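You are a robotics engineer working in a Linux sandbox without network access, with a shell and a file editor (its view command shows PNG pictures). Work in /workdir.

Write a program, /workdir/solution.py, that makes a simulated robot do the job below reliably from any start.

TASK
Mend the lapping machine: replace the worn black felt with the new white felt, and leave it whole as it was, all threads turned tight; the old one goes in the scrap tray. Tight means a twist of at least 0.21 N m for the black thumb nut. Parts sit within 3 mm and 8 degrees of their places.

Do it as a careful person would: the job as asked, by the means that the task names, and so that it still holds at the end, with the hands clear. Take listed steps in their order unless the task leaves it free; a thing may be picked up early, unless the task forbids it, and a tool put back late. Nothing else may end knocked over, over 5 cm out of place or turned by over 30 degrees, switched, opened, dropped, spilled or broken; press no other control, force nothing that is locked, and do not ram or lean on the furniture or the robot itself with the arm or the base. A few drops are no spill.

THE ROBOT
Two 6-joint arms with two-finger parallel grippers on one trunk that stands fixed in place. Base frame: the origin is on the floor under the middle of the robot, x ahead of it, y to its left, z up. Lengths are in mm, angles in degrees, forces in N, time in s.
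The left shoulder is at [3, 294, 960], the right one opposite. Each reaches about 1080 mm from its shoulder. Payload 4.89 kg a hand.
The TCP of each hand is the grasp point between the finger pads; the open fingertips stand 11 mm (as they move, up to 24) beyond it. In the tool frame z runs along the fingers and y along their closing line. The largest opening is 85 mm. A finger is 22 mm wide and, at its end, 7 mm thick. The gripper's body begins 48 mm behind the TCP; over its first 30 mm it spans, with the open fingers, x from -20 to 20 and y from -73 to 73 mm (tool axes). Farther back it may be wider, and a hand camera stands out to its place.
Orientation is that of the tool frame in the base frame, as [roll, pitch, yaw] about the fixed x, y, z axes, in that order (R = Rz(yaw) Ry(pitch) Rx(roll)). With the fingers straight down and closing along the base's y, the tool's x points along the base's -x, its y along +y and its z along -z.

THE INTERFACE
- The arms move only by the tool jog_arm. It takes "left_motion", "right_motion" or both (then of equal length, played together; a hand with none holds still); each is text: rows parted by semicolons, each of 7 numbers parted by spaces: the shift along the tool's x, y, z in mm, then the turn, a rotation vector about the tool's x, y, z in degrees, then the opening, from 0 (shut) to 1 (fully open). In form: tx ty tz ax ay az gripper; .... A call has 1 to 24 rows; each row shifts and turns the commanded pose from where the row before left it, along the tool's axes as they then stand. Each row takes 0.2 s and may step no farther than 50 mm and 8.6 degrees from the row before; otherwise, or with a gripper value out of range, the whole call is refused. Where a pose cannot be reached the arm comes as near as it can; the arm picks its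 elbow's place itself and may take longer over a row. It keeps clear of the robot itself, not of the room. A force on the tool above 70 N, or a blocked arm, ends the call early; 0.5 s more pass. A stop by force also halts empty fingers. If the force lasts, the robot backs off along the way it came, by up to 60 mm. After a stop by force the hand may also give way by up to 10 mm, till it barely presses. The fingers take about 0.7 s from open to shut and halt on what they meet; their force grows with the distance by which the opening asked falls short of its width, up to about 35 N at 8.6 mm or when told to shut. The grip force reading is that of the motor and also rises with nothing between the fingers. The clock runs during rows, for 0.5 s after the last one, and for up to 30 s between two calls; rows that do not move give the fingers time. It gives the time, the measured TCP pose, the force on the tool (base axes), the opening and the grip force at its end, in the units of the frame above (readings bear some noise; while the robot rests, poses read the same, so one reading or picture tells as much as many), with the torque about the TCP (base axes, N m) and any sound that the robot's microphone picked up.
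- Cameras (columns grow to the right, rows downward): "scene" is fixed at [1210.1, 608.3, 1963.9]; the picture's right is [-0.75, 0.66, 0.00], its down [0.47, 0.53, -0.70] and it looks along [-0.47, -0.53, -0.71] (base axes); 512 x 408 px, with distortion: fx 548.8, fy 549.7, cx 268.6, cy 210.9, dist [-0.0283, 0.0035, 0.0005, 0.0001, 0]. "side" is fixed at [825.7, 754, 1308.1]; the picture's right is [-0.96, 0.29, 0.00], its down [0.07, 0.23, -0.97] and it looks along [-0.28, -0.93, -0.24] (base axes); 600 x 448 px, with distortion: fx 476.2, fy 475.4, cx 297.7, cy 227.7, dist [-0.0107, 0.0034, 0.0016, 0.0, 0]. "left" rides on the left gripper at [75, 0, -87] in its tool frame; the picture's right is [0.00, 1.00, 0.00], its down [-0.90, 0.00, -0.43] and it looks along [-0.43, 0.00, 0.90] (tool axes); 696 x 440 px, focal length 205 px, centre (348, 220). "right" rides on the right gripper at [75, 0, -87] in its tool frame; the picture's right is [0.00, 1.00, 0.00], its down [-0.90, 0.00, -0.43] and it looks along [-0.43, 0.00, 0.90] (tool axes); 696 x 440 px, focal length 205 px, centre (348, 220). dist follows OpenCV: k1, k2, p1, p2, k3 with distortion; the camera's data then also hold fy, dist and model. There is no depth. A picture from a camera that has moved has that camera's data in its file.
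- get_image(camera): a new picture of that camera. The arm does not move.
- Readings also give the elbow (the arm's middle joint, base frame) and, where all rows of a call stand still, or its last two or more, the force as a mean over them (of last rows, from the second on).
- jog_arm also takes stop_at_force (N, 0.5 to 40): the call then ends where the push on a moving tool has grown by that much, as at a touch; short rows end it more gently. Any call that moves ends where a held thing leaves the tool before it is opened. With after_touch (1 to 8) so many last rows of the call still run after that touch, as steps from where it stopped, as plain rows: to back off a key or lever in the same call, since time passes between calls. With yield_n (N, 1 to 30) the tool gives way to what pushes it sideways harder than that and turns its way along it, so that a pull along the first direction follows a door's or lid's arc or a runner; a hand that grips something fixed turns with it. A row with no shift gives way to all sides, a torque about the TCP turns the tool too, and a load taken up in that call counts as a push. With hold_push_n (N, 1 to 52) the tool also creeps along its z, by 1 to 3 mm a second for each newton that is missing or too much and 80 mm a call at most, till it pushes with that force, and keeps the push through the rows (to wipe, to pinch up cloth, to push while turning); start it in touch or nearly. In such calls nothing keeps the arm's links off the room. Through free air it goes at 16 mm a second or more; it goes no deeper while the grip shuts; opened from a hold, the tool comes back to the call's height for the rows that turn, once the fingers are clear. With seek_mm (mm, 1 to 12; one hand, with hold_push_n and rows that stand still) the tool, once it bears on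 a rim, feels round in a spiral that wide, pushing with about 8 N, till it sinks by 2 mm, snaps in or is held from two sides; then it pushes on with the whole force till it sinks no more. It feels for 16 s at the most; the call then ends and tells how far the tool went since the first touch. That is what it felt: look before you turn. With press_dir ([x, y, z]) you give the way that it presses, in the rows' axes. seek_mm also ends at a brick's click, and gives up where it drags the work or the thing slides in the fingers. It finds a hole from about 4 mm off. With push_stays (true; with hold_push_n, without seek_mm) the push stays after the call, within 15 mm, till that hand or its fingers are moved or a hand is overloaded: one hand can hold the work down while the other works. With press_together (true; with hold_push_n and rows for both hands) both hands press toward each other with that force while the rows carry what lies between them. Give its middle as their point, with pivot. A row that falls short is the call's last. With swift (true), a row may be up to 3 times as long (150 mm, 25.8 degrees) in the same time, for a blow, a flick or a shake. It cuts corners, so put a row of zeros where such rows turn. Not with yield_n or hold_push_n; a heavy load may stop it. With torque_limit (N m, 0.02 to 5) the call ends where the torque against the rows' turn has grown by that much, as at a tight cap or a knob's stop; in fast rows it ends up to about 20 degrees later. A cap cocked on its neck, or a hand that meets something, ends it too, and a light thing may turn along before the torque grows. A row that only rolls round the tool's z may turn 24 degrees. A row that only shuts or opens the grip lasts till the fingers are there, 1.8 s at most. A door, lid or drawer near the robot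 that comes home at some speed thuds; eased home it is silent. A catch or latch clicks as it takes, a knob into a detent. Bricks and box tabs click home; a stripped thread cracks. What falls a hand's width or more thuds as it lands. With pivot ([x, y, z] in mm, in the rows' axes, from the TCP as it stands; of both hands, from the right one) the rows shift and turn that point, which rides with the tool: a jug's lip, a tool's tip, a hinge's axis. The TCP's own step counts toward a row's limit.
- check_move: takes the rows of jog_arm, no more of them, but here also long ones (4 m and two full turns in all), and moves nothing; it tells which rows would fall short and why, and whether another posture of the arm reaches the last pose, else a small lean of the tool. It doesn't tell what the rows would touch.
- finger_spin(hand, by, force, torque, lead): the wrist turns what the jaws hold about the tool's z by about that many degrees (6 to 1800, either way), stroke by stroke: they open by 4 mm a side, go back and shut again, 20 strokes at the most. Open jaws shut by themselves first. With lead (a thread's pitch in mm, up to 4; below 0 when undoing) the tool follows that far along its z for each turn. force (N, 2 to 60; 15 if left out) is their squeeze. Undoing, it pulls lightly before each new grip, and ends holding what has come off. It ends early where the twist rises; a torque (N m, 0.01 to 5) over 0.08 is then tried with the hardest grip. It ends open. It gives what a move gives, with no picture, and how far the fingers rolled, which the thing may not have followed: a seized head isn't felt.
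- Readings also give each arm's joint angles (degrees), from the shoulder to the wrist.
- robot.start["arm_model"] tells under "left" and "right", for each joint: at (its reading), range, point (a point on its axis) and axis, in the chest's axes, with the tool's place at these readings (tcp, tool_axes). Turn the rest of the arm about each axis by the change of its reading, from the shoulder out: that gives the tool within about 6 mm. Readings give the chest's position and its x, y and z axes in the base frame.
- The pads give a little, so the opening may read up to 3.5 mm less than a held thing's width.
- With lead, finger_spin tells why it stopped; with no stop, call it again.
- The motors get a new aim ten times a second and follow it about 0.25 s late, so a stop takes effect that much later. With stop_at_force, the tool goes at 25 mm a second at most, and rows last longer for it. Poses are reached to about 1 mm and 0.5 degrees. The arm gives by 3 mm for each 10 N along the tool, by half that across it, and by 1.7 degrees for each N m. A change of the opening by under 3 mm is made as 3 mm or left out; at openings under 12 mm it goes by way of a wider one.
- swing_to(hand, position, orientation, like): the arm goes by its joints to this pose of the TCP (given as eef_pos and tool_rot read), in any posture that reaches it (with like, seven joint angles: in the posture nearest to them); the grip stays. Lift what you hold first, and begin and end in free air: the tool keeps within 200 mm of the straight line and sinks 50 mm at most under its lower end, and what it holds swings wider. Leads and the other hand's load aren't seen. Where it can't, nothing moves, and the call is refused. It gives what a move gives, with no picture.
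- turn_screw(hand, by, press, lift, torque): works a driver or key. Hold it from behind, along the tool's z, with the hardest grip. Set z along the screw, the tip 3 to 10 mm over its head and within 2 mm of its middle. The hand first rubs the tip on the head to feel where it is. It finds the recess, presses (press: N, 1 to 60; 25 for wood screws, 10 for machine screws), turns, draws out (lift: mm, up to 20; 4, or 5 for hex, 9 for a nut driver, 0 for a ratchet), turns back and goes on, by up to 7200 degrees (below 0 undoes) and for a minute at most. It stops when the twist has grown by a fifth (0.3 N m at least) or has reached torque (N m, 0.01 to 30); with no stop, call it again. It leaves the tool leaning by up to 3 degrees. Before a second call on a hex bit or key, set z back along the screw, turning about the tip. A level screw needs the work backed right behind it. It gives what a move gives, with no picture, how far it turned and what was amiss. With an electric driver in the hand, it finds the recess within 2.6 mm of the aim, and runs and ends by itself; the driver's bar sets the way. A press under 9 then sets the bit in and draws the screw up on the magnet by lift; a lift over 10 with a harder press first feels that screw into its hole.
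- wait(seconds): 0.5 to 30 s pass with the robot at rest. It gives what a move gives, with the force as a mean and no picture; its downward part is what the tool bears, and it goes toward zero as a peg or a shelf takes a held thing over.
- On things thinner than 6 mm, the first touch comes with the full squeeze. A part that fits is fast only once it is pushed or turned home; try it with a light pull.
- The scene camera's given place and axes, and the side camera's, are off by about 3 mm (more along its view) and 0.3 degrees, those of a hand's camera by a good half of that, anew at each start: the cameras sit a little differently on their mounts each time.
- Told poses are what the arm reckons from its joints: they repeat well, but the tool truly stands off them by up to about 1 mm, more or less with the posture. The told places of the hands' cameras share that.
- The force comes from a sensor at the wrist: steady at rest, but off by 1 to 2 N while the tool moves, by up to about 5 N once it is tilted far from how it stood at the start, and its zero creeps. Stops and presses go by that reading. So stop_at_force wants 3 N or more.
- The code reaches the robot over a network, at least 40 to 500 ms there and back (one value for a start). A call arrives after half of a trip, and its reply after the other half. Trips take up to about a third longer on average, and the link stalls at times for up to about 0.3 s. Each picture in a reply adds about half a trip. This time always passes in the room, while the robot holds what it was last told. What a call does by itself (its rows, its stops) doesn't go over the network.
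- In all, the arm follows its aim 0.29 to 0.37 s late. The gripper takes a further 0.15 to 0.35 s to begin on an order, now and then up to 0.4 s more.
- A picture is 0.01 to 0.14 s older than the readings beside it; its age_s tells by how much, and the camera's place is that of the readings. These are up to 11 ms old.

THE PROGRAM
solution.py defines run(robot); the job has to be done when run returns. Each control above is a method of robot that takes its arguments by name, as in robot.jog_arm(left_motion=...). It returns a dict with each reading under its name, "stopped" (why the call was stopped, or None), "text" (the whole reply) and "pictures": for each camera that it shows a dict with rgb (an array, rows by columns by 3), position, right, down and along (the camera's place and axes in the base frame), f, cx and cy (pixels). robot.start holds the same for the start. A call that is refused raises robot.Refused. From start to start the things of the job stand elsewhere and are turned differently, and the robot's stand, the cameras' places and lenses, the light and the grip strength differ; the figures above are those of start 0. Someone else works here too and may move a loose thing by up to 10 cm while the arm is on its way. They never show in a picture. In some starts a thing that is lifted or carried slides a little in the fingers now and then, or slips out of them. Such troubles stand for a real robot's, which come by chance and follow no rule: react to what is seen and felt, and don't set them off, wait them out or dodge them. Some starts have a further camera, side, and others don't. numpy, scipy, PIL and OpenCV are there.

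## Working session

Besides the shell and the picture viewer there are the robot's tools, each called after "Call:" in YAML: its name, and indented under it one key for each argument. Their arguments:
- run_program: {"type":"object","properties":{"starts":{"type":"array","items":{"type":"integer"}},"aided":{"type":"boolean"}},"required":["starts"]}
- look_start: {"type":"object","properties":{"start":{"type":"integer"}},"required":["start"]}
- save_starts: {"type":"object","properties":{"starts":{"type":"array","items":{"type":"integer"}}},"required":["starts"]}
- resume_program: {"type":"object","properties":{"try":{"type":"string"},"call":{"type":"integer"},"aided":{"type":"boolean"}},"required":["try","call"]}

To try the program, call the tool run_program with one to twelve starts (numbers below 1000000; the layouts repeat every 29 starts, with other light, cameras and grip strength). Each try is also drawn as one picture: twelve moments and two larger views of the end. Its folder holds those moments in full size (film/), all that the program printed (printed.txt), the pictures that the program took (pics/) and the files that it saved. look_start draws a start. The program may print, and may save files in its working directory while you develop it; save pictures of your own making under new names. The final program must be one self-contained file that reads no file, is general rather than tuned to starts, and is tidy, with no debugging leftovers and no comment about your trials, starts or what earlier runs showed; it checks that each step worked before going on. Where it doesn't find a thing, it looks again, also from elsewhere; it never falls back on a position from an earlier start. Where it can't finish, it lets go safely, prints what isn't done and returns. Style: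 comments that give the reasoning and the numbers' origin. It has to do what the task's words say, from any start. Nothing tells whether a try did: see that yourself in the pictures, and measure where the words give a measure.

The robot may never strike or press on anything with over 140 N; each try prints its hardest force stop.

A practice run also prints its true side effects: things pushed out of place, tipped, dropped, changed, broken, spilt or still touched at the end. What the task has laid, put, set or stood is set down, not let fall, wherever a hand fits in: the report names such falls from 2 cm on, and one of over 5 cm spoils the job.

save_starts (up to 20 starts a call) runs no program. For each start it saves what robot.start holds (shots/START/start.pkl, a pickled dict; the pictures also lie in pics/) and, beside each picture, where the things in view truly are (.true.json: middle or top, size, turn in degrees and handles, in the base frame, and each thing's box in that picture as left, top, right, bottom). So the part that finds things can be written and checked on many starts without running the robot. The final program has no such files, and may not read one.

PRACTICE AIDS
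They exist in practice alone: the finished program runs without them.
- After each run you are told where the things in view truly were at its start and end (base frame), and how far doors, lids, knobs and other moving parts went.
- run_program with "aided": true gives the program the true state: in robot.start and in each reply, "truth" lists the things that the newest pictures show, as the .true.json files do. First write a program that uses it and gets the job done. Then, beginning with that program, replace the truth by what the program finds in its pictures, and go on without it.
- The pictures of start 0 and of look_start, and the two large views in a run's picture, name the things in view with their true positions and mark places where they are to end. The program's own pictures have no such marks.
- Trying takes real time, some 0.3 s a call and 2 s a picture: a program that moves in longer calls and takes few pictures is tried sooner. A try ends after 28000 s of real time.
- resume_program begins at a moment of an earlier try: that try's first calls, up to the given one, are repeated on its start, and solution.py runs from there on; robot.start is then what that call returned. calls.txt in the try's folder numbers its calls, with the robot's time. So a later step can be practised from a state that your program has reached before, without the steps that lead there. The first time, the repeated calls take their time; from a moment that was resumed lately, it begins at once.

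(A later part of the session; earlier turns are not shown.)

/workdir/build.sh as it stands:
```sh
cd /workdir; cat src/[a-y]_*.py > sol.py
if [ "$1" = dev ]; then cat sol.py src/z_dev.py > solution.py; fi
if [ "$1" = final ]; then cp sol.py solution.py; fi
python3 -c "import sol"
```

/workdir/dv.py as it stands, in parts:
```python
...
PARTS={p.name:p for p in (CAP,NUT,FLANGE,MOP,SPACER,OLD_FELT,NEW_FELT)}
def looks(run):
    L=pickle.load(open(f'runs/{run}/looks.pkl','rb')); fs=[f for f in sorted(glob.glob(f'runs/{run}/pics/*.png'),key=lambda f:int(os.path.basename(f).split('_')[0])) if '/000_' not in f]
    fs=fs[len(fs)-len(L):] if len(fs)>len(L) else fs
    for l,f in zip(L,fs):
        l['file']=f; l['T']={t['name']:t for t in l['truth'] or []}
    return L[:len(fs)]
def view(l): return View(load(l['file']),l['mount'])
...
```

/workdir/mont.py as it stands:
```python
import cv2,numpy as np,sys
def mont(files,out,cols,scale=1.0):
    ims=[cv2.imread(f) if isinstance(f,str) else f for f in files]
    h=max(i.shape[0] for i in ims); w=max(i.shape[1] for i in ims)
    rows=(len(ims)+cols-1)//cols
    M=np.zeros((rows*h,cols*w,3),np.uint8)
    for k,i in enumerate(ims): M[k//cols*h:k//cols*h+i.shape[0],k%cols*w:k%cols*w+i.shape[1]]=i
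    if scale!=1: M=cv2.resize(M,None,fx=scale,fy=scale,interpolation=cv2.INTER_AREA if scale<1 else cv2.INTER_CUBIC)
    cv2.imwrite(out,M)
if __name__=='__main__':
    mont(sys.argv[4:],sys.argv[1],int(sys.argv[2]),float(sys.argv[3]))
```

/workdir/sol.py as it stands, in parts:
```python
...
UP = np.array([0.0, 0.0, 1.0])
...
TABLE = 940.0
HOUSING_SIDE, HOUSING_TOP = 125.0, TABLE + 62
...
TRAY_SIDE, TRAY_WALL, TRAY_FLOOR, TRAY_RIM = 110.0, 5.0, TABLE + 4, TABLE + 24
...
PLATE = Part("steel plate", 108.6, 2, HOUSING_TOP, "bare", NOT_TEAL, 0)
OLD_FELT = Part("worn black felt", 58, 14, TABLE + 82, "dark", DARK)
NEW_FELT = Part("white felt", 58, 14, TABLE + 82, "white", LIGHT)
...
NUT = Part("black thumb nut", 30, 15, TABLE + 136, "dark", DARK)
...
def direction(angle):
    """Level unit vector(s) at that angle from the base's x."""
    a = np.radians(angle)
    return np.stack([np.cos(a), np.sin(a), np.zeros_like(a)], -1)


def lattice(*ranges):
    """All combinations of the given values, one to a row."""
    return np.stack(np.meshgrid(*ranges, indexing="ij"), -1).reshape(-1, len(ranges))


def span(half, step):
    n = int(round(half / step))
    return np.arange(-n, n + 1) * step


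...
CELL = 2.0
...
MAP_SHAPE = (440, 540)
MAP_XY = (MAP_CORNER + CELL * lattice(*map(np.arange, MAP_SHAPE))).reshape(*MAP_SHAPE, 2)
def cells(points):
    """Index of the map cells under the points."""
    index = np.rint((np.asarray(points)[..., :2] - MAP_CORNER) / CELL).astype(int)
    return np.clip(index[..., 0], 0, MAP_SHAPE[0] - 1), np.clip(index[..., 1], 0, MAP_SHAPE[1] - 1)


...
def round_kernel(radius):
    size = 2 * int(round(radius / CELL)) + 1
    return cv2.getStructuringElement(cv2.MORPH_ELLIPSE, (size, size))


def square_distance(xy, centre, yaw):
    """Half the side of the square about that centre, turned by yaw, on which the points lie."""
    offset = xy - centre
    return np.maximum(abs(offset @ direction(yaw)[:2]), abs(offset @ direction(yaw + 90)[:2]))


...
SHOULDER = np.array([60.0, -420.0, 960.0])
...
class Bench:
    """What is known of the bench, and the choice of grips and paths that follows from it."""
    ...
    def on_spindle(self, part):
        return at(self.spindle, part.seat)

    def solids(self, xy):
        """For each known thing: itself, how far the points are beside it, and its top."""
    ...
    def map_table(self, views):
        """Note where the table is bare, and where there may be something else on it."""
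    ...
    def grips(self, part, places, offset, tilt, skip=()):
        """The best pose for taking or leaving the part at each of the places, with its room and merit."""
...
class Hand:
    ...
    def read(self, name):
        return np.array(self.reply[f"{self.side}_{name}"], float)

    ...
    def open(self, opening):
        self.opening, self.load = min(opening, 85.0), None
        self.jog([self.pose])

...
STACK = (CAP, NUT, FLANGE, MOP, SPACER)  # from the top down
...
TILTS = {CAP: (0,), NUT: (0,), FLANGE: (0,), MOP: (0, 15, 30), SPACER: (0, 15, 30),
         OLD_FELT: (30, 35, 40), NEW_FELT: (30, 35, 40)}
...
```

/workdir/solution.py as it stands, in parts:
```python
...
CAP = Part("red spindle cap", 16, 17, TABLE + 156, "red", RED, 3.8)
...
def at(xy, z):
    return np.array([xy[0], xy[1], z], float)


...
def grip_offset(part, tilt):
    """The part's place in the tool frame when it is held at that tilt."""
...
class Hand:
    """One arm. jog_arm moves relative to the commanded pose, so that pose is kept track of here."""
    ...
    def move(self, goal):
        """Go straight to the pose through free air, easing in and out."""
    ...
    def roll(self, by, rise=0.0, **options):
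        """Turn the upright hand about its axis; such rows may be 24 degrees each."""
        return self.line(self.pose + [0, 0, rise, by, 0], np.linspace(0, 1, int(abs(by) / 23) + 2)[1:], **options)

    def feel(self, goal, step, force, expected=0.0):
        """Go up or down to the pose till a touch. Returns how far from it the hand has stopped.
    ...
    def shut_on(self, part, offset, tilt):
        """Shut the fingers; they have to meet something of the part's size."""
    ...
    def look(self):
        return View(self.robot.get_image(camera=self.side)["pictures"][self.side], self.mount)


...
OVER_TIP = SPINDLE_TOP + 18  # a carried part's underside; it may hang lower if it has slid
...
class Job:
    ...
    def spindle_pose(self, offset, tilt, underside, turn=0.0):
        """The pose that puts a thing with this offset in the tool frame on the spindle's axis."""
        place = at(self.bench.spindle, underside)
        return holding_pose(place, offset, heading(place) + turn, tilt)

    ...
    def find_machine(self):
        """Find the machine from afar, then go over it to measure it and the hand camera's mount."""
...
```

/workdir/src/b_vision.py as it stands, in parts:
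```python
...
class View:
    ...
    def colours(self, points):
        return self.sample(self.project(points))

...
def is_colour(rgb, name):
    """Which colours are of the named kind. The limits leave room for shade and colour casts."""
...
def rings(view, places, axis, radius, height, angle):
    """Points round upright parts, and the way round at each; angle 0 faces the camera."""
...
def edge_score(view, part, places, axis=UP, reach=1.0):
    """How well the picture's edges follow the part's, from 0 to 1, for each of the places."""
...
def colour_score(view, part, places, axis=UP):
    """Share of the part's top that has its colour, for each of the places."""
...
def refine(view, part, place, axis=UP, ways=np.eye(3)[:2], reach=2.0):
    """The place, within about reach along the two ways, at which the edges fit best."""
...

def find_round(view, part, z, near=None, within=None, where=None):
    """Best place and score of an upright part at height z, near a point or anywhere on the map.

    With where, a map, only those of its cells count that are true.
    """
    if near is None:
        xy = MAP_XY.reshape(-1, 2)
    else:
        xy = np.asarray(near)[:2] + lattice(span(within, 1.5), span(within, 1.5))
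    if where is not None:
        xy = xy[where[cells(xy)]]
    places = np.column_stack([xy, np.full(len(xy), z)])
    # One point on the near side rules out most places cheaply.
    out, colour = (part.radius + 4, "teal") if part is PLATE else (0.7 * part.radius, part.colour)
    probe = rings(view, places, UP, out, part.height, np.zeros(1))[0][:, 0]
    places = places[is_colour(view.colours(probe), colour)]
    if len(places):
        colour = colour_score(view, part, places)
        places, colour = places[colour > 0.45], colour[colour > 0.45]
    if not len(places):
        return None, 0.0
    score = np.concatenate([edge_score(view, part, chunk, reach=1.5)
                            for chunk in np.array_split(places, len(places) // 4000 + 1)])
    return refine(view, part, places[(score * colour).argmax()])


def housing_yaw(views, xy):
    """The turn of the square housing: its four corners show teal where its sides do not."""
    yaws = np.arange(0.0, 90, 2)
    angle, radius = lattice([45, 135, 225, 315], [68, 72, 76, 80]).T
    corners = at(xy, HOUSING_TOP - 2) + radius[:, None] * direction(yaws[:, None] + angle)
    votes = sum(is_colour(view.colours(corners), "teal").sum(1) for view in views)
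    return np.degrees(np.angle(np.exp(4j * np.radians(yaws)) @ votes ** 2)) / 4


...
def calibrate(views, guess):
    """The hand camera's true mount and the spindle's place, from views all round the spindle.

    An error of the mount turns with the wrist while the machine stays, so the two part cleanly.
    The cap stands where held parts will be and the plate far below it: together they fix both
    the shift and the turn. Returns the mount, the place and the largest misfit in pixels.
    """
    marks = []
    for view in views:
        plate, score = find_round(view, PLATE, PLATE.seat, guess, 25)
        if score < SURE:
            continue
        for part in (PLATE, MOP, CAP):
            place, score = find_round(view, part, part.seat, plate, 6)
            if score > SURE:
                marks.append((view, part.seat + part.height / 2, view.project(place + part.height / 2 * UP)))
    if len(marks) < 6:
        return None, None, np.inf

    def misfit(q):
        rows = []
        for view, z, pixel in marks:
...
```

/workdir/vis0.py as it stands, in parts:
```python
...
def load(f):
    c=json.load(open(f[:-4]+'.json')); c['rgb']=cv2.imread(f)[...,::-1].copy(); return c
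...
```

```bash
cd /workdir && n=$(grep -n '^!!' runs/016_start22/log.txt | head -1 | cut -d: -f1); sed -n "$((n-22)),$((n+140))p" runs/016_start22/log.txt | grep -E "^   #|TRUE white|find_round white 940|^>" | grep -v -E "search|check_m" | cut -c1-130 | head -40; echo; n=$(grep -n '^!!' runs/016_start24/log.txt | head -1 | cut -d: -f1); sed -n "$((n-22)),$((n+200))p" runs/016_start24/log.txt | grep -E "^   #|TRUE brass|find_round spacer 940|^>" | grep -v -E "search|check_m" | cut -c1-130 | head -44
```

```text
   #160 t320 r7  [793.3, 88.6, 1010.3] j6 -31 F [-0.5, -0.9, 0.6] Mz 0.02 w 58.0  
   #161 look right
> set_down worn [793.47  88.22 968.04  56.23  30.  ]
   #162 t324 r6 {'stop_at_force': 6} [793.0, 87.9, 982.5] j6 -31 F [-0.3, -0.2, 0.5] Mz 0.02 w 58.0  
   #163 t327 r10 {'stop_at_force': 4} [792.6, 87.8, 968.8] j6 -31 F [-0.9, 0.4, 1.8] Mz -0.07 w 58.0  hand): the force on the tool
   #164 t328 r1  [792.5, 87.8, 968.8] j6 -31 F [-1.4, 0.1, 0.8] Mz -0.07 w 71.5  
   #165 t330 r3  [792.9, 88.1, 1009.9] j6 -31 F [0.2, -0.3, 0.0] Mz 0.01 w 71.5  
   #166 look right
> bring white fit
> pick white
> table_grip white
   #167 t332 r7  [684.9, -47.3, 1006.7] j6 -0 F [-0.5, -1.2, -0.3] Mz 0.04 w 71.5  
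   #168 look right
      TRUE white felt [670.0, 16.0, 947.0] yaw -93.0 tilt 0
  = find_round white 940.00 [689.  -45.2 940. ] 12 -> ([691.5 -30.7 940. ] 0.13) (0.0s)
> back_off
   #169 t333 r1 {'stop_at_force': 12} [684.9, -47.2, 1007.7] j6 -0 F [-1.0, -1.3, -0.4] Mz 0.03 w 71.5  
> survey white
   #170 t336 r6  [692.6, -86.6, 1153.7] j6 -0 F [0.1, -2.4, 0.1] Mz 0.0 w 71.5  
   #171 look right
      TRUE white felt [671.0, 13.0, 947.0] yaw -93.0 tilt 0
  = find_round white 940.00 -> ([672.   10.4 940. ] 0.58) (0.6s)
   #172 t342 r6  [601.7, 47.0, 1154.1] j6 0 F [-0.4, -2.2, 0.7] Mz 0.01 w 71.5  
   #173 look right
  = find_round white 940.00 -> ([671.4  11.5 940. ] 0.62) (0.3s)
> pick white
> table_grip white
   #174 t348 r6  [667.4, 9.6, 1006.3] j6 -0 F [-1.2, -1.2, 1.0] Mz 0.04 w 71.5  
   #175 look right
  = find_round white 940.00 [671.4  11.5 940. ] 12 -> ([672.9  12.  940. ] 0.58) (0.0s)
   #176 t350 r9 {'stop_at_force': 5} [668.5, 10.1, 964.3] j6 -0 F [-0.5, -1.8, 0.1] Mz 0.11 w 71.5  
   #177 t353 r1  [668.6, 10.0, 964.1] j6 -0 F [-0.5, -2.0, 0.3] Mz 0.1 w 57.5  
   #178 t354 r3  [668.7, 10.3, 1006.4] j6 -0 F [-1.0, -1.2, -0.3] Mz 0.03 w 57.5  
> fit white
> go_over_spindle [ 8.08  0.   23.1 ] 30.00
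   #179 t357 r5  [689.8, -92.9, 1082.3] j6 8 F [-0.6, -2.3, -0.1] Mz 0.13 w 57.5  
   #180 t359 r5  [725.7, -185.9, 1150.2] j6 3 F [-0.7, -1.5, -1.4] Mz 0.07 w 57.5  
   #181 t360 r3  [743.5, -226.5, 1146.1] j6 -0 F [-1.4, -1.4, -0.3] Mz 0.06 w 57.5  
   #182 look right
      TRUE white felt [747.0, -225.0, 1129.0] yaw -113.0 tilt 0

   #174 t331 r8 {'stop_at_force': 4} [699.9, -273.8, 1123.6] j6 -0 F [0.3, 0.1, -0.3] Mz 0.0 w 57.6  
   #175 t335 r14 {'stop_at_force': 7} [699.7, -274.1, 1062.6] j6 -0 F [-0.1, -0.4, -0.8] Mz 0.03 w 57.6  hand): the force on the t
   #176 t336 r1 {'stop_at_force': 7} [699.7, -274.1, 1058.8] j6 -0 F [4.4, -0.5, 1.7] Mz -0.04 w 57.6  
   #177 t338 r9 {'stop_at_force': 5} [699.7, -273.8, 1045.3] j6 -0 F [3.9, -0.6, 5.0] Mz -0.01 w 57.6  
   #178 t340 r1  [699.7, -273.8, 1045.3] j6 -0 F [-0.2, 0.1, -0.3] Mz -0.01 w 72.5  
   #179 t342 r5  [698.9, -274.4, 1142.2] j6 -0 F [0.3, -0.3, -1.0] Mz 0.0 w 72.5  
   #180 look right
> bring spacer fit
> pick spacer
> table_grip spacer
   #181 t345 r3  [736.4, -272.3, 1136.6] j6 -7 F [-0.6, -0.1, -0.7] Mz 0.0 w 38.4  
   #182 t347 r6  [796.3, -253.8, 1098.8] j6 5 F [-0.3, 0.5, 0.3] Mz -0.01 w 38.4  
   #183 t348 r4  [819.1, -220.2, 1008.7] j6 0 F [0.4, 0.2, 0.4] Mz -0.01 w 38.4  
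   #184 look right
      TRUE brass spacer [817.0, -284.0, 948.0] yaw -111.0 tilt 0
  = find_round spacer 940.00 [ 818.9 -220.2  940. ] 12 -> (None 0.00) (0.0s)
> back_off
> survey spacer
   #185 t351 r3  [824.0, -216.2, 1051.8] j6 -0 F [-0.2, 0.5, -0.3] Mz -0.01 w 38.4  
   #186 t353 r4  [770.7, -192.1, 1090.7] j6 13 F [0.5, 0.7, -0.3] Mz -0.02 w 38.4  
   #187 t354 r5  [659.8, -143.2, 1153.8] j6 -0 F [0.2, 0.5, -0.2] Mz 0.0 w 38.4  
   #188 look right
      TRUE brass spacer [817.0, -292.0, 948.0] yaw -110.0 tilt 0
  = find_round spacer 940.00 -> ([ 810.9 -290.6  940. ] 0.29) (0.1s)
   #189 t359 r6  [582.2, -15.1, 1153.7] j6 0 F [0.4, 0.2, -0.1] Mz 0.0 w 38.4  
   #190 look right
  = find_round spacer 940.00 -> ([ 568.3 -256.4  940. ] 0.15) (0.2s)
   #191 t367 r24  [698.2, -260.9, 1154.2] j6 114 F [-0.4, 0.7, 0.6] Mz -0.01 w 38.4  
   #192 t369 r4  [704.4, -273.7, 1154.2] j6 120 F [-0.1, 0.7, 0.5] Mz -0.01 w 38.4  
   #193 look right
  = find_round spacer 940.00 -> ([ 816.2 -291.2  940. ] 0.43) (0.1s)
> pick spacer
> table_grip spacer
   #194 t378 r6  [724.2, -269.9, 1154.4] j6 94 F [-0.6, 0.4, -0.3] Mz -0.01 w 38.4  
   #195 t380 r3  [755.4, -273.5, 1140.1] j6 87 F [-0.7, 1.2, 0.5] Mz 0.02 w 38.4  
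   #196 t383 r11  [816.7, -291.2, 1008.2] j6 30 F [-0.1, 0.0, 0.3] Mz 0.02 w 38.4  
   #197 look right
  = find_round spacer 940.00 [ 816.2 -291.2  940. ] 12 -> ([ 815.8 -292.5  940. ] 0.44) (0.0s)
   #198 t386 r9 {'stop_at_force': 5} [815.0, -292.8, 967.1] j6 30 F [-0.2, 0.0, 0.9] Mz 0.0 w 38.4  
   #199 t387 r1  [815.0, -292.8, 967.3] j6 30 F [0.0, 0.2, 1.1] Mz -0.01 w 23.5  
   #200 t389 r3  [815.1, -292.7, 1008.6] j6 30 F [-0.2, 0.6, -0.7] Mz -0.01 w 23.5  
> fit spacer
> go_over_spindle [ 0.    0.   26.58] 0.00
   #201 t392 r5  [811.1, -290.6, 1130.4] j6 18 F [0.0, 0.6, -0.7] Mz -0.01 w 23.5  
```

```bash
cd /workdir && cat > t12.py <<'E'
from dv import *
import sys
for d in sorted(sum((glob.glob('runs/%s_start*'%a) for a in sys.argv[1:]),[])):
    L=pickle.load(open(d+'/looks.pkl','rb')); out=[]
    for l in L:
        if not l['load'] or not l['truth']: continue
        T={t['name']:t for t in l['truth']}
        p=PARTS[l['load'][0]]; t=T.get(p.name)
        if not t: continue
        ax=Rotation.from_euler('xyz',l['rot'],degrees=True).as_matrix().T
        e=np.array(t['centre'])-(l['pos']+l['load'][1]@ax+UP*(p.height/2 if p is not NUT else 7))
        if abs(e[2])>1.8 or np.hypot(*e[:2])>2.6 or (t.get('tilt') or 0)>2: out.append('%s %s t%s'%(p.name.split()[-1],np.round(e,1),t.get('tilt')))
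    print(d[5:],' | '.join(out))
E
python3 t12.py 013 014 016
```

```text
013_start0 
013_start10 
013_start16 
013_start8 flange [ 0.1  0.5 -4.2] t1
014_start1 
014_start2 
014_start4 
014_start5 felt [ 0.1 -0.2 -2.6] t1
014_start6 flange [-2.1 -0.1 -4. ] t1
014_start8 
016_start18 
016_start19 
016_start20 
016_start21 
016_start22 flange [-2.1  1.6 -0.2] t0
016_start24 
016_start25 
016_start26 
016_start27 
016_start28 
016_start3 felt [-1.3 -0.7 -2.8] t5
016_start8 
```

```bash
cd /workdir && cat > exp_drop.py <<'E'

def _work(self):
    hand = self.hand
    Hand(self.robot, "left").move(np.array([400, 480, 1280, 0, 0]))
    self.find_machine()
    rnd = np.random.default_rng(int(self.bench.spindle[0] * 10))
    off = grip_offset(CAP, 0)
    under = CAP.seat
    for k in range(4):
        hand.opening = 30
        hand.move(self.spindle_pose(off, 0, OVER_TIP + 10))
        hand.feel(self.spindle_pose(off, 0, under), 5, 5)
        hand.shut_on(CAP, off, 0)
        h = rnd.uniform(16, 34)
        hand.feel(self.spindle_pose(off, 0, CAP.seat + h), 5, 25)
        hand.open(30)
        self.robot.wait(seconds=3)
        hand.move(self.spindle_pose(off, 0, OVER_TIP + 30))
        r = self.robot.get_image(camera="right")
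        t = [t for t in r["truth"] if t["name"] == CAP.name and "centre" in t]
        print("h %.0f" % h, t and (np.round(np.array(t[0]["centre"]) - at(self.bench.spindle, 0)), t[0].get("tilt")))
        if not t or np.linalg.norm(np.array(t[0]["centre"][:2]) - self.bench.spindle) > 4: break
        under = t[0]["centre"][2] - 8
    for turn in (120, -240):
        hand.roll(turn); hand.look()
Job.work = _work
E
sh build.sh dev; cat exp_drop.py >> solution.py
```

```text
(no output)
```

Call:
run_program:
  starts: [0,1,2,4,5,6]
  aided: true

```text
start 0: the program ran to its end; ended at 89 s after 49 calls; force stops 0; side effects: none; picture: runs/017_start0/film.png
truly, at the start (base frame, mm): lapping machine middle [814.0, -178.0, 1022.0], turned -123.0 degrees; white felt middle [804.0, -47.0, 947.0], turned -108.0 degrees; brass spacer middle [814.0, -178.0, 1044.0], turned -123.0 degrees; yellow cotton mop middle [814.0, -178.0, 1059.0], turned -123.0 degrees; clamp flange middle [814.0, -178.0, 1071.0], turned -123.0 degrees; black thumb nut middle [814.0, -178.0, 1083.0], turned -123.0 degrees; red spindle cap middle [814.0, -178.0, 1104.0], turned -123.0 degrees; worn black felt middle [814.0, -178.0, 1029.0], turned -123.0 degrees; scrap tray top [810.0, 144.0, 944.0], turned -114.0 degrees
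truly, at the end (base frame, mm): lapping machine middle [814.0, -178.0, 1022.0], turned -123.0 degrees; white felt middle [804.0, -47.0, 947.0], turned -108.0 degrees; brass spacer middle [814.0, -178.0, 1044.0], turned -123.0 degrees; yellow cotton mop middle [814.0, -178.0, 1059.0], turned -123.0 degrees; clamp flange middle [814.0, -178.0, 1071.0], turned -123.0 degrees; black thumb nut middle [814.0, -178.0, 1083.0], turned -123.0 degrees; red spindle cap middle [814.0, -178.0, 1105.0], turned -124.0 degrees; worn black felt middle [814.0, -178.0, 1029.0], turned -123.0 degrees; scrap tray top [810.0, 144.0, 944.0], turned -114.0 degrees; bench scale tare button middle [984.0, -40.0, 959.0], slid to -0.0 (shut 0.0, open 2.0); polishing cloth middle [1057.0, -197.0, 941.0], its own corners [[958.0, -94.0, 941.0], [952.0, -291.0, 941.0], [1151.0, -297.0, 941.0], [1157.0, -100.0, 941.0]], 100% lying open; bench scale middle [1070.0, 15.0, 949.0], turned -90.0 degrees; scrap tray middle [810.0, 144.0, 952.0], turned -114.0 degrees
truly, parts that move: bench scale tare button slides from 0 (shut) to 2 (open) mm: -0 at the start, -0 to -0 on the way, -0 at the end
h 30 (array([  -1.,   -1., 1105.]), 0)
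h 20 (array([  -1.,    0., 1105.]), 0)
h 29 (array([  -1.,    0., 1105.]), 0)
h 26 (array([  -1.,    0., 1105.]), 0)
calls 49

start 1: the program ran to its end; ended at 95 s after 49 calls; force stops 0; side effects: none; picture: runs/017_start1/film.png
truly, at the start (base frame, mm): lapping machine middle [700.0, -189.0, 1022.0], turned -120.0 degrees; white felt middle [693.0, -40.0, 947.0], turned -99.0 degrees; brass spacer middle [700.0, -189.0, 1044.0], turned -120.0 degrees; yellow cotton mop middle [700.0, -189.0, 1059.0], turned -120.0 degrees; clamp flange middle [700.0, -189.0, 1071.0], turned -120.0 degrees; black thumb nut middle [700.0, -189.0, 1083.0], turned -120.0 degrees; red spindle cap middle [700.0, -189.0, 1104.0], turned -120.0 degrees; worn black felt middle [700.0, -189.0, 1029.0], turned -120.0 degrees; scrap tray top [655.0, 132.0, 944.0], turned -80.0 degrees
truly, at the end (base frame, mm): lapping machine middle [700.0, -189.0, 1022.0], turned -120.0 degrees; white felt middle [693.0, -40.0, 947.0], turned -99.0 degrees; brass spacer middle [700.0, -189.0, 1044.0], turned -120.0 degrees; yellow cotton mop middle [700.0, -189.0, 1059.0], turned -120.0 degrees; clamp flange middle [700.0, -189.0, 1071.0], turned -120.0 degrees; black thumb nut middle [700.0, -189.0, 1083.0], turned -120.0 degrees; red spindle cap middle [700.0, -189.0, 1105.0], turned -119.0 degrees; worn black felt middle [700.0, -189.0, 1029.0], turned -120.0 degrees; scrap tray top [655.0, 132.0, 944.0], turned -80.0 degrees; bench scale tare button middle [834.0, -40.0, 959.0], slid to -0.0 (shut 0.0, open 2.0); polishing cloth middle [907.0, -197.0, 941.0], its own corners [[808.0, -94.0, 941.0], [802.0, -291.0, 941.0], [1001.0, -297.0, 941.0], [1007.0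, -100.0, 941.0]], 100% lying open; bench scale middle [920.0, 15.0, 949.0], turned -90.0 degrees; scrap tray middle [655.0, 132.0, 952.0], turned -80.0 degrees; order card middle [1075.0, -150.0, 941.0], its own corners [[1037.0, -203.0, 940.0], [1113.0, -203.0, 940.0], [1113.0, -98.0, 940.0], [1037.0, -98.0, 940.0]], 100% lying open
truly, parts that move: bench scale tare button slides from 0 (shut) to 2 (open) mm: -0 at the start, -0 to -0 on the way, -0 at the end
h 19 (array([  -1.,   -0., 1105.]), 0)
h 32 (array([  -1.,   -0., 1105.]), 0)
h 25 (array([  -1.,   -0., 1105.]), 0)
h 28 (array([  -1.,   -0., 1105.]), 0)
calls 49

start 2: the program ran to its end; ended at 78 s after 49 calls; force stops 0; side effects: none; picture: runs/017_start2/film.png
truly, at the start (base frame, mm): lapping machine middle [665.0, -58.0, 1022.0], turned -107.0 degrees; white felt middle [685.0, 72.0, 947.0], turned -98.0 degrees; brass spacer middle [665.0, -58.0, 1044.0], turned -107.0 degrees; yellow cotton mop middle [665.0, -58.0, 1059.0], turned -107.0 degrees; clamp flange middle [665.0, -58.0, 1071.0], turned -107.0 degrees; black thumb nut middle [665.0, -58.0, 1083.0], turned -107.0 degrees; red spindle cap middle [665.0, -58.0, 1104.0], turned -107.0 degrees; worn black felt middle [665.0, -58.0, 1029.0], turned -107.0 degrees; scrap tray top [725.0, 196.0, 944.0], turned -84.0 degrees
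truly, at the end (base frame, mm): lapping machine middle [665.0, -58.0, 1022.0], turned -107.0 degrees; white felt middle [685.0, 72.0, 947.0], turned -98.0 degrees; brass spacer middle [665.0, -58.0, 1044.0], turned -107.0 degrees; yellow cotton mop middle [665.0, -58.0, 1059.0], turned -107.0 degrees; clamp flange middle [665.0, -58.0, 1071.0], turned -107.0 degrees; black thumb nut middle [665.0, -58.0, 1083.0], turned -107.0 degrees; red spindle cap middle [665.0, -58.0, 1105.0], turned -110.0 degrees; worn black felt middle [665.0, -58.0, 1029.0], turned -107.0 degrees; scrap tray top [725.0, 196.0, 944.0], turned -84.0 degrees; bench scale tare button middle [834.0, 60.0, 959.0], slid to -0.0 (shut 0.0, open 2.0); polishing cloth middle [908.0, -97.0, 941.0], its own corners [[808.0, 6.0, 941.0], [802.0, -191.0, 941.0], [1001.0, -197.0, 941.0], [1007.0, 0.0, 941.0]], 100% lying open; scrap tray middle [725.0, 196.0, 952.0], turned -84.0 degrees; bench scale middle [920.0, 115.0, 949.0], turned -90.0 degrees; ink pad middle [885.0, 263.0, 948.0], turned -90.0 degrees
truly, parts that move: bench scale tare button slides from 0 (shut) to 2 (open) mm: -0 at the start, -0 to -0 on the way, -0 at the end
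h 34 (array([  -1.,    0., 1105.]), 0)
h 27 (array([  -1.,   -1., 1105.]), 0)
h 22 (array([  -1.,    0., 1105.]), 0)
h 22 (array([  -1.,   -1., 1105.]), 0)
calls 49

start 4: the program ran to its end; ended at 88 s after 49 calls; force stops 0; side effects: none; picture: runs/017_start4/film.png
truly, at the start (base frame, mm): lapping machine middle [715.0, -191.0, 1022.0], turned -95.0 degrees; white felt middle [745.0, 10.0, 947.0], turned -90.0 degrees; brass spacer middle [715.0, -191.0, 1044.0], turned -95.0 degrees; yellow cotton mop middle [715.0, -191.0, 1059.0], turned -95.0 degrees; clamp flange middle [715.0, -191.0, 1071.0], turned -95.0 degrees; black thumb nut middle [715.0, -191.0, 1083.0], turned -95.0 degrees; red spindle cap middle [715.0, -191.0, 1104.0], turned -95.0 degrees; worn black felt middle [715.0, -191.0, 1029.0], turned -95.0 degrees; scrap tray top [747.0, 147.0, 944.0], turned -164.0 degrees
truly, at the end (base frame, mm): lapping machine middle [715.0, -191.0, 1022.0], turned -95.0 degrees; white felt middle [745.0, 10.0, 947.0], turned -90.0 degrees; brass spacer middle [715.0, -191.0, 1044.0], turned -95.0 degrees; yellow cotton mop middle [715.0, -191.0, 1059.0], turned -95.0 degrees; clamp flange middle [715.0, -191.0, 1071.0], turned -95.0 degrees; black thumb nut middle [715.0, -191.0, 1083.0], turned -95.0 degrees; red spindle cap middle [715.0, -191.0, 1105.0], turned -94.0 degrees; worn black felt middle [715.0, -191.0, 1029.0], turned -95.0 degrees; scrap tray top [747.0, 147.0, 944.0], turned -164.0 degrees; bench scale tare button middle [934.0, 10.0, 959.0], slid to -0.0 (shut 0.0, open 2.0); polishing cloth middle [1008.0, -147.0, 941.0], its own corners [[908.0, -43.0, 941.0], [902.0, -241.0, 941.0], [1101.0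, -247.0, 941.0], [1107.0, -50.0, 941.0]], 100% lying open; scrap tray middle [747.0, 147.0, 952.0], turned -164.0 degrees
truly, parts that move: bench scale tare button slides from 0 (shut) to 2 (open) mm: -0 at the start, -0 to -0 on the way, -0 at the end
h 32 (array([   1.,   -0., 1105.]), 0)
h 33 (array([   1.,   -0., 1105.]), 0)
h 19 (array([   1.,   -0., 1105.]), 0)
h 33 (array([   1.,   -0., 1105.]), 0)
calls 49

start 5: the program ran to its end; ended at 91 s after 49 calls; force stops 0; side effects: none; picture: runs/017_start5/film.png
truly, at the start (base frame, mm): lapping machine middle [786.0, -173.0, 1022.0], turned -118.0 degrees; white felt middle [759.0, 14.0, 947.0], turned -99.0 degrees; brass spacer middle [786.0, -173.0, 1044.0], turned -118.0 degrees; yellow cotton mop middle [786.0, -173.0, 1059.0], turned -118.0 degrees; clamp flange middle [786.0, -173.0, 1071.0], turned -118.0 degrees; black thumb nut middle [786.0, -173.0, 1083.0], turned -118.0 degrees; red spindle cap middle [786.0, -173.0, 1104.0], turned -118.0 degrees; worn black felt middle [786.0, -173.0, 1029.0], turned -118.0 degrees; scrap tray top [806.0, 140.0, 944.0], turned -114.0 degrees
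truly, at the end (base frame, mm): lapping machine middle [786.0, -173.0, 1022.0], turned -118.0 degrees; white felt middle [759.0, 14.0, 947.0], turned -99.0 degrees; brass spacer middle [786.0, -173.0, 1044.0], turned -118.0 degrees; yellow cotton mop middle [786.0, -173.0, 1059.0], turned -118.0 degrees; clamp flange middle [786.0, -173.0, 1071.0], turned -118.0 degrees; black thumb nut middle [786.0, -173.0, 1083.0], turned -118.0 degrees; red spindle cap middle [786.0, -173.0, 1105.0], turned -121.0 degrees; worn black felt middle [786.0, -173.0, 1029.0], turned -118.0 degrees; scrap tray top [806.0, 140.0, 944.0], turned -114.0 degrees; bench scale tare button middle [984.0, 10.0, 959.0], slid to -0.0 (shut 0.0, open 2.0); polishing cloth middle [1057.0, -147.0, 941.0], its own corners [[958.0, -44.0, 941.0], [952.0, -241.0, 941.0], [1151.0, -247.0, 941.0], [1157.0, -50.0, 941.0]], 100% lying open; scrap tray middle [806.0, 140.0, 952.0], turned -114.0 degrees; bench scale middle [1070.0, 65.0, 949.0], turned -90.0 degrees
truly, parts that move: bench scale tare button slides from 0 (shut) to 2 (open) mm: -0 at the start, -0 to -0 on the way, -0 at the end
h 33 (array([  -0.,    0., 1105.]), 0)
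h 32 (array([  -0.,    0., 1105.]), 0)
h 21 (array([  -0.,    0., 1105.]), 0)
h 30 (array([  -0.,    0., 1105.]), 0)
calls 49

start 6: the program ran to its end; ended at 47 s after 28 calls; force stops 0; side effects: none; picture: runs/017_start6/film.png
truly, at the start (base frame, mm): lapping machine middle [812.0, -168.0, 1022.0], turned -65.0 degrees; white felt middle [724.0, 9.0, 947.0], turned -81.0 degrees; brass spacer middle [812.0, -168.0, 1044.0], turned -65.0 degrees; yellow cotton mop middle [812.0, -168.0, 1059.0], turned -65.0 degrees; clamp flange middle [812.0, -168.0, 1071.0], turned -65.0 degrees; black thumb nut middle [812.0, -168.0, 1083.0], turned -65.0 degrees; red spindle cap middle [812.0, -168.0, 1104.0], turned -65.0 degrees; worn black felt middle [812.0, -168.0, 1029.0], turned -65.0 degrees; scrap tray top [749.0, 158.0, 944.0], turned -84.0 degrees
truly, at the end (base frame, mm): lapping machine middle [812.0, -168.0, 1022.0], turned -65.0 degrees; white felt middle [724.0, 9.0, 947.0], turned -81.0 degrees; brass spacer middle [812.0, -168.0, 1044.0], turned -65.0 degrees; yellow cotton mop middle [812.0, -168.0, 1059.0], turned -65.0 degrees; clamp flange middle [812.0, -168.0, 1071.0], turned -65.0 degrees; black thumb nut middle [812.0, -168.0, 1083.0], turned -65.0 degrees; red spindle cap middle [811.0, -168.0, 1105.0], turned -72.0 degrees; worn black felt middle [812.0, -168.0, 1029.0], turned -65.0 degrees; scrap tray top [749.0, 158.0, 944.0], turned -84.0 degrees; bench scale tare button middle [934.0, 10.0, 959.0], slid to -0.0 (shut 0.0, open 2.0); polishing cloth middle [1008.0, -147.0, 941.0], its own corners [[908.0, -43.0, 941.0], [902.0, -241.0, 941.0], [1101.0, -247.0, 941.0], [1107.0, -50.0, 941.0]], 100%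 lying open; bench scale middle [1020.0, 65.0, 949.0], turned -90.0 degrees; scrap tray middle [749.0, 158.0, 952.0], turned -84.0 degrees; order card middle [1175.0, -100.0, 941.0], its own corners [[1137.0, -152.0, 940.0], [1213.0, -152.0, 940.0], [1213.0, -48.0, 940.0], [1137.0, -48.0, 940.0]], 100% lying open
truly, parts that move: bench scale tare button slides from 0 (shut) to 2 (open) mm: -0 at the start, -0 to -0 on the way, -0 at the end
h 20 (array([  -1.,    1., 1105.]), 0)
Stopped: the arm did not get through (out of reach)
calls 28
```

```bash
cd /workdir && cat > t13.py <<'E'
import glob,re,sys,numpy as np
from collections import defaultdict
H=defaultdict(list)
for f in sorted(glob.glob('runs/%s_start*/log.txt'%sys.argv[1])):
    t=open(f).read()
    def forces(blk): 
        F=np.array([eval(m) for m in re.findall(r' F (\[[^\]]*\])',blk)]); return np.hypot(F[:,0],F[:,1]).max(), F[:,2].min(), F[:,2].max()
    if '> screw_down' not in t: print(f,'no screw_down'); continue
    un=re.split(r'\n> park',t[t.index('> centre_on_nut'):])[0]; sd=re.split(r'\n> (?:bring|back_off)',t[t.rindex('> screw_down'):])[0]
    st=re.findall(r"torque_limit.* j6 (-?\d+)",sd); mz=[float(x) for x in re.findall(r'Mz (-?[\d.]+)',sd)]
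    after=sd[sd.rindex('torque_limit'):]; j=[int(x) for x in re.findall(r'j6 (-?\d+)',after)]
    print(f.split('/')[1][4:].ljust(9),'unscrew side %.1f z %.1f %.1f'%forces(un),'free-tries',un.count('> nut_is_free'),'| screw side %.1f z %.1f %.1f'%forces(sd),'turned',(len(st)-1)*320+int(st[-1])+160,'+',len(j),'Mz',max(mz), 'all side %.1f z %.1f %.1f'%forces(t))
    for m in re.finditer(r'> pick (\w+)(?:(?!\n> (?:fit|back_off)).)*?= find_round \1 [^\n]* 12 -> \([^\n]* ([\d.]+)\) ',t,re.S): H[m[1]].append(float(m[2]))
    for m in re.finditer(r'> set_down (\w+)(?:(?!\n> ).)*?= find_round \1 [^\n]* 12 -> \([^\n]* ([\d.]+)\) ',t,re.S): H['set '+m[1]].append(float(m[2]))
for k,v in H.items(): print(k,sorted(v)[:6],max(v))
E
python3 t13.py 016
```

```text
start18   unscrew side 2.9 z -6.0 0.8 free-tries 2 | screw side 4.5 z -0.8 3.8 turned 2165 + 17 Mz 0.35 all side 4.5 z -6.0 3.8
start19   unscrew side 2.8 z -5.0 2.9 free-tries 2 | screw side 2.7 z -0.4 4.4 turned 2161 + 15 Mz 0.34 all side 2.8 z -5.0 4.4
start20   unscrew side 2.8 z -5.5 1.1 free-tries 2 | screw side 1.5 z -0.2 3.0 turned 2156 + 15 Mz 0.31 all side 2.8 z -5.5 3.0
start21   unscrew side 4.2 z -6.3 2.0 free-tries 2 | screw side 3.0 z -0.7 5.2 turned 2162 + 14 Mz 0.32 all side 4.2 z -6.3 5.2
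start22   unscrew side 3.9 z -3.7 2.3 free-tries 2 | screw side 2.8 z -0.1 5.5 turned 2161 + 14 Mz 0.32 all side 3.9 z -3.7 5.5
start24   unscrew side 3.9 z -4.1 1.3 free-tries 2 | screw side 2.6 z -0.2 2.9 turned 2165 + 14 Mz 0.34 all side 4.4 z -4.1 5.0
start25   unscrew side 3.8 z -5.3 1.9 free-tries 2 | screw side 4.1 z -0.1 4.2 turned 2166 + 14 Mz 0.34 all side 4.1 z -5.3 4.2
start26   unscrew side 2.8 z -5.1 1.0 free-tries 2 | screw side 2.5 z -0.4 5.6 turned 2162 + 15 Mz 0.38 all side 2.8 z -5.1 5.6
start27   unscrew side 3.1 z -5.7 1.3 free-tries 2 | screw side 1.5 z -0.8 3.9 turned 2168 + 13 Mz 0.35 all side 3.7 z -5.7 3.9
start28   unscrew side 3.4 z -5.7 1.5 free-tries 2 | screw side 3.8 z -0.9 3.6 turned 2156 + 16 Mz 0.36 all side 3.8 z -5.7 3.6
start3    unscrew side 1.8 z -5.6 1.3 free-tries 2 | screw side 2.9 z -0.4 3.4 turned 2166 + 18 Mz 0.34 all side 3.6 z -5.6 3.4
start8    unscrew side 2.4 z -5.5 1.2 free-tries 2 | screw side 2.5 z -0.5 4.7 turned 2168 + 15 Mz 0.34 all side 2.5 z -5.5 4.7
white [0.13, 0.4, 0.43, 0.45, 0.45, 0.48] 0.58
spacer [0.0, 0.4, 0.44, 0.44, 0.45, 0.46] 0.58
mop [0.54, 0.55, 0.62, 0.62, 0.62, 0.63] 0.69
flange [0.38, 0.4, 0.42, 0.42, 0.43, 0.45] 0.57
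nut [0.54, 0.56, 0.56, 0.57, 0.57, 0.6] 0.72
cap [0.56, 0.59, 0.6, 0.61, 0.62, 0.62] 0.66
set cap [0.56, 0.59, 0.6, 0.61, 0.61, 0.61] 0.66
set nut [0.52, 0.54, 0.56, 0.56, 0.58, 0.61] 0.72
set flange [0.38, 0.39, 0.4, 0.41, 0.44, 0.45] 0.56
set mop [0.55, 0.55, 0.55, 0.61, 0.62, 0.62] 0.69
set spacer [0.4, 0.43, 0.45, 0.45, 0.46, 0.47] 0.57
set worn [0.25, 0.33, 0.33, 0.33, 0.34, 0.34] 0.47
```

```bash
cd /workdir && cat > t14.py <<'E'
# Monte Carlo: is a part that has been moved still graspable?
from dv import *
import sys,re
from collections import Counter
def bench_of(run):
    B=pickle.load(open(f'runs/{run}/bench.pkl','rb')); L=looks(run)
    b=Bench(B['spindle']); b.housing_yaw=B['yaw']; b.tray=B['tray']; b.tray_yaw=B['tray_yaw']
    vs=[]
    for l in L[1:6]: l['mount']=B['mount']; vs.append(view(l))
    b.places={p:b.on_spindle(p) for p in (*STACK,OLD_FELT)}; b.places[NEW_FELT]=L[6]['places']['white felt']
    b.map_table(vs)
    return b,L
if __name__=='__main__':
  rng=np.random.default_rng(0); tot=Counter()
  for d in sorted(glob.glob('runs/016_start*')+glob.glob('runs/014_start[1-6]')):
    run=d[5:]; b,L=bench_of(run)
    l=[l for l in L if 'scrap' in l['who'] and not l['load']][-1]
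    places={PARTS[k]:v for k,v in l['places'].items()}; c=Counter(); bad=[]
    for part in (NEW_FELT,*STACK[::-1]):
        n=0
        for _ in range(200):
            p=places[part]+direction(rng.uniform(0,360))*rng.uniform(40,100)
            b.places=dict(places); del b.places[part]
            if min(float(bs) for t,bs,_ in b.solids(p[:2]))<part.radius+5 or square_distance(p[:2],b.tray,b.tray_yaw)<55 or b.to_edge[cells(p)]<part.radius*0.7: continue
            b.places[part]=p; n+=1
            def ok(tilts,skip=()): return any(b.grips(part,p[None],grip_offset(part,t),t,skip)[1][0]>0 for t in tilts)
            k='own' if ok(TILTS[part]) else 'other' if ok((0,15,30,40)) else 'noclut' if ok((0,15,30,40),('clutter',)) else 'far' if np.linalg.norm(p[:2]-SHOULDER[:2])>930 else 'none'
            c[k]+=1; tot[part.name.split()[-1],k]+=1
            if k in('far','none'): bad.append('%s:%s(%d)'%(k,part.name.split()[-1],np.linalg.norm(p[:2]-SHOULDER[:2])))
            if n==8: break
        places[part]=b.on_spindle(part)
    print(run,dict(c),*bad)
  print(sorted(tot.items()))
E
time python3 t14.py
```

```text
014_start1 {'own': 46, 'none': 1, 'other': 1} none:spacer(578)
014_start2 {'own': 40, 'noclut': 5, 'other': 3}
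014_start4 {'own': 41, 'other': 6, 'noclut': 1}
014_start5 {'own': 34, 'none': 2, 'noclut': 1, 'other': 11} none:mop(882) none:mop(873)
014_start6 {'own': 44, 'other': 4}
016_start18 {'own': 41, 'other': 6, 'noclut': 1}
016_start19 {'own': 37, 'other': 10, 'noclut': 1}
016_start20 {'own': 43, 'noclut': 2, 'other': 3}
016_start21 {'own': 44, 'other': 4}
016_start22 {'own': 41, 'other': 5, 'noclut': 2}
016_start24 {'own': 46, 'other': 1, 'noclut': 1}
016_start25 {'own': 43, 'noclut': 2, 'other': 3}
016_start26 {'own': 47, 'noclut': 1}
016_start27 {'own': 47, 'noclut': 1}
016_start28 {'own': 42, 'other': 5, 'none': 1} none:cap(828)
016_start3 {'own': 43, 'noclut': 2, 'other': 3}
016_start8 {'own': 47, 'other': 1}
[(('cap', 'noclut'), 8), (('cap', 'none'), 1), (('cap', 'other'), 23), (('cap', 'own'), 104), (('felt', 'own'), 136), (('flange', 'noclut'), 1), (('flange', 'other'), 18), (('flange', 'own'), 117), (('mop', 'noclut'), 1), (('mop', 'none'), 2), (('mop', 'other'), 5), (('mop', 'own'), 128), (('nut', 'noclut'), 4), (('nut', 'other'), 20), (('nut', 'own'), 112), (('spacer', 'noclut'), 6), (('spacer', 'none'), 1), (('spacer', 'own'), 129)]
real	0m28.901s
user	0m26.873s
sys	0m2.638s
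```

```bash
cd /workdir && cp -r src src_v1 && python3 - <<'E'
p='src/b_vision.py'; s=open(p).read()
old=s[s.index('def find_round('):s.index('def housing_yaw(')]
new='''def rough_scores(view, part, places):
    """How well an upright part fits at each of many places, give or take a pixel."""
    # One point on the near side rules out most places cheaply.
    out, colour = (part.radius + 4, "teal") if part is PLATE else (0.7 * part.radius, part.colour)
    probe = rings(view, places, UP, out, part.height, np.zeros(1))[0][:, 0]
    likely = np.flatnonzero(is_colour(view.colours(probe), colour))
    scores = np.zeros(len(places))
    for first in range(0, len(likely), 4000):
        chunk = likely[first:first + 4000]
        share = colour_score(view, part, places[chunk])
        chunk, share = chunk[share > 0.45], share[share > 0.45]
        if len(chunk):
            scores[chunk] = share * edge_score(view, part, places[chunk], reach=1.5)
    return scores


def find_round(view, part, near, within):
    """Best place and score of an upright part, level with a point and within so far of it."""
    places = near + lattice(span(within, 1.5), span(within, 1.5), [0])
    scores = rough_scores(view, part, places)
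    return refine(view, part, places[scores.argmax()]) if scores.any() else (near, 0.0)


def find_loose(views, part, ground):
    """Best place and score of a part that may stand anywhere on the ground, a map of heights.

    A chance likeness seldom holds from two sides, so the second best view gives the score.
    """
    places, maps = np.dstack([MAP_XY, ground]), []
    for view in views:
        near = np.linalg.norm(MAP_XY - view.eye[:2], axis=-1) < 380  # farther off, too much looks alike
        near &= np.isfinite(ground)
        scores = np.zeros(MAP_SHAPE, np.float32)
        scores[near] = rough_scores(view, part, places[near])
        maps.append(scores)
    agreed = np.sort([cv2.dilate(scores, round_kernel(CELL)) for scores in maps], 0)[-2]
    merit = np.where(np.isfinite(ground), agreed + 0.1 * np.max(maps, 0), 0)
    cell = np.unravel_index(merit.argmax(), MAP_SHAPE)
    return places[cell], agreed[cell]


'''
s=s.replace(old,new)
s=s.replace('find_round(view, PLATE, PLATE.seat, guess, 25)','find_round(view, PLATE, at(guess, PLATE.seat), 25)')
s=s.replace('find_round(view, part, part.seat, plate, 6)','find_round(view, part, at(plate, part.seat), 6)')
open(p,'w').write(s)
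E
sh build.sh dev
cat > t15.py <<'E'
from t14 import *
def ground(b,part):
    g=np.full(MAP_SHAPE,TABLE)
    g[square_distance(MAP_XY,b.tray,b.tray_yaw)<TRAY_SIDE/2]=TRAY_FLOOR
    g[square_distance(MAP_XY,b.spindle,b.housing_yaw)<HOUSING_SIDE/2]=HOUSING_TOP+2
    for t,beside,top in b.solids(MAP_XY):
        if t is part: continue
        g[(beside<part.radius-4)&(top>g+3)]=np.nan
    return g
if __name__=='__main__':
  for d in sorted(glob.glob('runs/016_start*')+glob.glob('runs/014_start[1-6]')):
    run=d[5:]; b,L=bench_of(run); vs=[view(l) for l in L[1:6]]; out=[]; t=time.time()
    for part in (NEW_FELT,OLD_FELT,*STACK):
        pl,sc=find_loose(vs,part,ground(b,part)); out.append('%s %.2f (%d %d %d)'%(part.name.split()[-1],sc,*pl))
    print(run[4:],*out,'%.0fs'%(time.time()-t))
E
python3 t15.py
```

```text
start1 felt 0.58 (692 -40 940) felt 0.44 (844 92 940) cap 0.33 (838 128 940) nut 0.44 (840 -56 940) flange 0.55 (842 36 940) mop 0.07 (736 -232 1004) spacer 0.33 (768 -218 940) 31s
start2 felt 0.69 (686 72 940) felt 0.41 (846 60 940) cap 0.34 (678 232 944) nut 0.43 (828 74 940) flange 0.63 (844 134 940) mop 0.07 (708 -94 1004) spacer 0.36 (740 -72 940) 28s
start4 felt 0.65 (744 14 940) felt 0.40 (946 12 940) cap 0.45 (778 118 944) nut 0.44 (938 -2 940) flange 0.37 (930 60 940) mop 0.06 (748 -236 1004) spacer 0.30 (784 -220 940) 28s
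start5 felt 0.71 (758 14 940) felt 0.39 (1000 10 940) cap 0.35 (830 82 944) nut 0.43 (988 -4 940) flange 0.51 (996 90 940) mop 0.06 (650 -178 940) spacer 0.27 (852 -208 940) 24s
start6 felt 0.45 (724 8 940) felt 0.39 (940 142 940) cap 0.34 (936 176 940) nut 0.43 (936 -4 940) flange 0.57 (944 86 940) mop 0.03 (840 -220 1004) spacer 0.22 (826 -132 1004) 31s
start18 felt 0.55 (770 14 940) felt 0.42 (898 10 940) cap 0.35 (740 102 944) nut 0.45 (888 -4 940) flange 0.50 (894 60 940) mop 0.06 (738 -182 1004) spacer 0.33 (760 -174 940) 31s
start19 felt 0.60 (756 -22 940) felt 0.37 (994 10 940) cap 0.36 (758 140 944) nut 0.44 (984 -4 940) flange 0.51 (986 84 940) mop 0.00 (856 -216 940) spacer 0.20 (808 -112 1004) 30s
start20 felt 0.68 (654 -62 940) felt 0.38 (896 -40 940) cap 0.31 (770 12 944) nut 0.43 (882 -26 940) flange 0.60 (894 36 940) mop 0.08 (790 -258 1004) spacer 0.22 (768 -282 1004) 29s
start21 felt 0.70 (742 8 940) felt 0.37 (934 12 940) cap 0.30 (806 136 944) nut 0.46 (940 -4 940) flange 0.50 (944 64 940) mop 0.08 (802 -196 1004) spacer 0.34 (820 -198 940) 32s
start22 felt 0.64 (690 -46 940) felt 0.37 (936 -44 940) cap 0.35 (740 124 944) nut 0.44 (938 -58 940) flange 0.52 (938 30 940) mop 0.04 (782 -270 1004) spacer 0.23 (768 -276 1004) 28s
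start24 felt 0.64 (772 -100 940) felt 0.40 (886 -94 940) cap 0.33 (878 70 940) nut 0.44 (880 -108 940) flange 0.63 (888 -22 940) mop 0.03 (728 -326 1004) spacer 0.25 (716 -320 1004) 24s
start25 felt 0.58 (688 -92 940) felt 0.39 (844 -94 940) cap 0.36 (676 114 944) nut 0.44 (822 -78 940) flange 0.62 (840 -22 940) mop 0.02 (682 -324 1004) spacer 0.32 (680 -312 1004) 24s
start26 felt 0.62 (756 -12 940) felt 0.39 (892 -40 940) cap 0.40 (924 130 940) nut 0.42 (880 -54 940) flange 0.56 (890 4 940) mop 0.10 (864 250 940) spacer 0.44 (868 238 940) 24s
start27 felt 0.64 (796 16 940) felt 0.38 (944 12 940) cap 0.31 (744 138 944) nut 0.45 (936 26 940) flange 0.54 (954 86 940) mop 0.00 (850 -154 940) spacer 0.22 (854 -124 940) 28s
start28 felt 0.70 (710 -38 940) felt 0.42 (892 142 940) cap 0.36 (806 182 944) nut 0.40 (888 -6 940) flange 0.55 (896 54 940) mop 0.03 (786 -202 1004) spacer 0.30 (832 -172 940) 26s
start3 felt 0.67 (806 -48 940) felt 0.39 (994 -42 940) cap 0.35 (714 40 944) nut 0.45 (974 -26 940) flange 0.60 (990 32 940) mop 0.00 (888 -308 940) spacer 0.19 (848 -200 1004) 23s
start8 felt 0.67 (676 0 940) felt 0.45 (840 140 940) cap 0.44 (830 256 940) nut 0.41 (832 -4 940) flange 0.59 (842 54 940) mop 0.00 (828 -170 940) spacer 0.31 (812 -154 940) 21s
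```

```bash
cd /workdir && cat > t16.py <<'E'
# colours of true parts (top faces) in all looks
from dv import *
from collections import defaultdict
C=defaultdict(list)
for d in sorted(glob.glob('runs/016_start*')+glob.glob('runs/014_start[1-6]')):
    for l in looks(d[5:]):
        if l['load'] or not ({'pick','set_down'}&set(l['who'])): continue
        v=view(l)
        for p in PARTS.values():
            t=l['T'].get(p.name)
            if not t or t['centre'][2]>960 or np.linalg.norm(np.subtract(t['centre'][:2],l['pos'][:2]))>12: continue
            pl=at(t['centre'],TABLE if t['centre'][2]<950 else TRAY_FLOOR)
            f=v.colours(rings(v,pl[None],UP,0.5*p.radius if p is CAP else max(.75*p.radius,8.5),p.height,np.arange(0,360,30.))[0])[0]
            C[p.name].append(np.median(f,0))
np.set_printoptions(precision=2)
for k,v in C.items():
    v=np.array(v); lv=v.mean(1); sp=np.ptp(v,axis=1)
    print(k,len(v),'median',np.median(v,0),'level',np.percentile(lv,[0,10,90,100]),'spread',np.percentile(sp,[0,50,100]),'r/g',np.percentile(v[:,0]/v[:,1],[0,100]),'g/b',np.percentile(v[:,1]/v[:,2],[0,100]))
E
python3 t16.py
```

```text
red spindle cap 38 median [0.71 0.17 0.15] level [0.31 0.31 0.38 0.39] spread [0.47 0.55 0.64] r/g [3.53 4.52] g/b [1.07 1.23]
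black thumb nut 34 median [0.19 0.19 0.19] level [0.16 0.17 0.21 0.22] spread [0.   0.   0.01] r/g [0.97 1.02] g/b [0.97 1.01]
clamp flange 34 median [0.42 0.39 0.36] level [0.32 0.35 0.44 0.46] spread [0.03 0.05 0.08] r/g [1.02 1.1 ] g/b [1.05 1.15]
yellow cotton mop 36 median [0.87 0.74 0.27] level [0.49 0.54 0.68 0.73] spread [0.46 0.6  0.7 ] r/g [1.16 1.2 ] g/b [2.49 3.  ]
brass spacer 34 median [0.37 0.27 0.11] level [0.19 0.21 0.31 0.4 ] spread [0.2  0.25 0.35] r/g [1.25 1.41] g/b [1.98 2.87]
worn black felt 17 median [0.18 0.15 0.14] level [0.11 0.13 0.19 0.21] spread [0.04 0.06 0.07] r/g [1.2  1.38] g/b [1.08 1.18]
white felt 18 median [0.73 0.71 0.63] level [0.56 0.57 0.78 0.87] spread [0.08 0.09 0.11] r/g [1.03 1.05] g/b [1.09 1.13]
```

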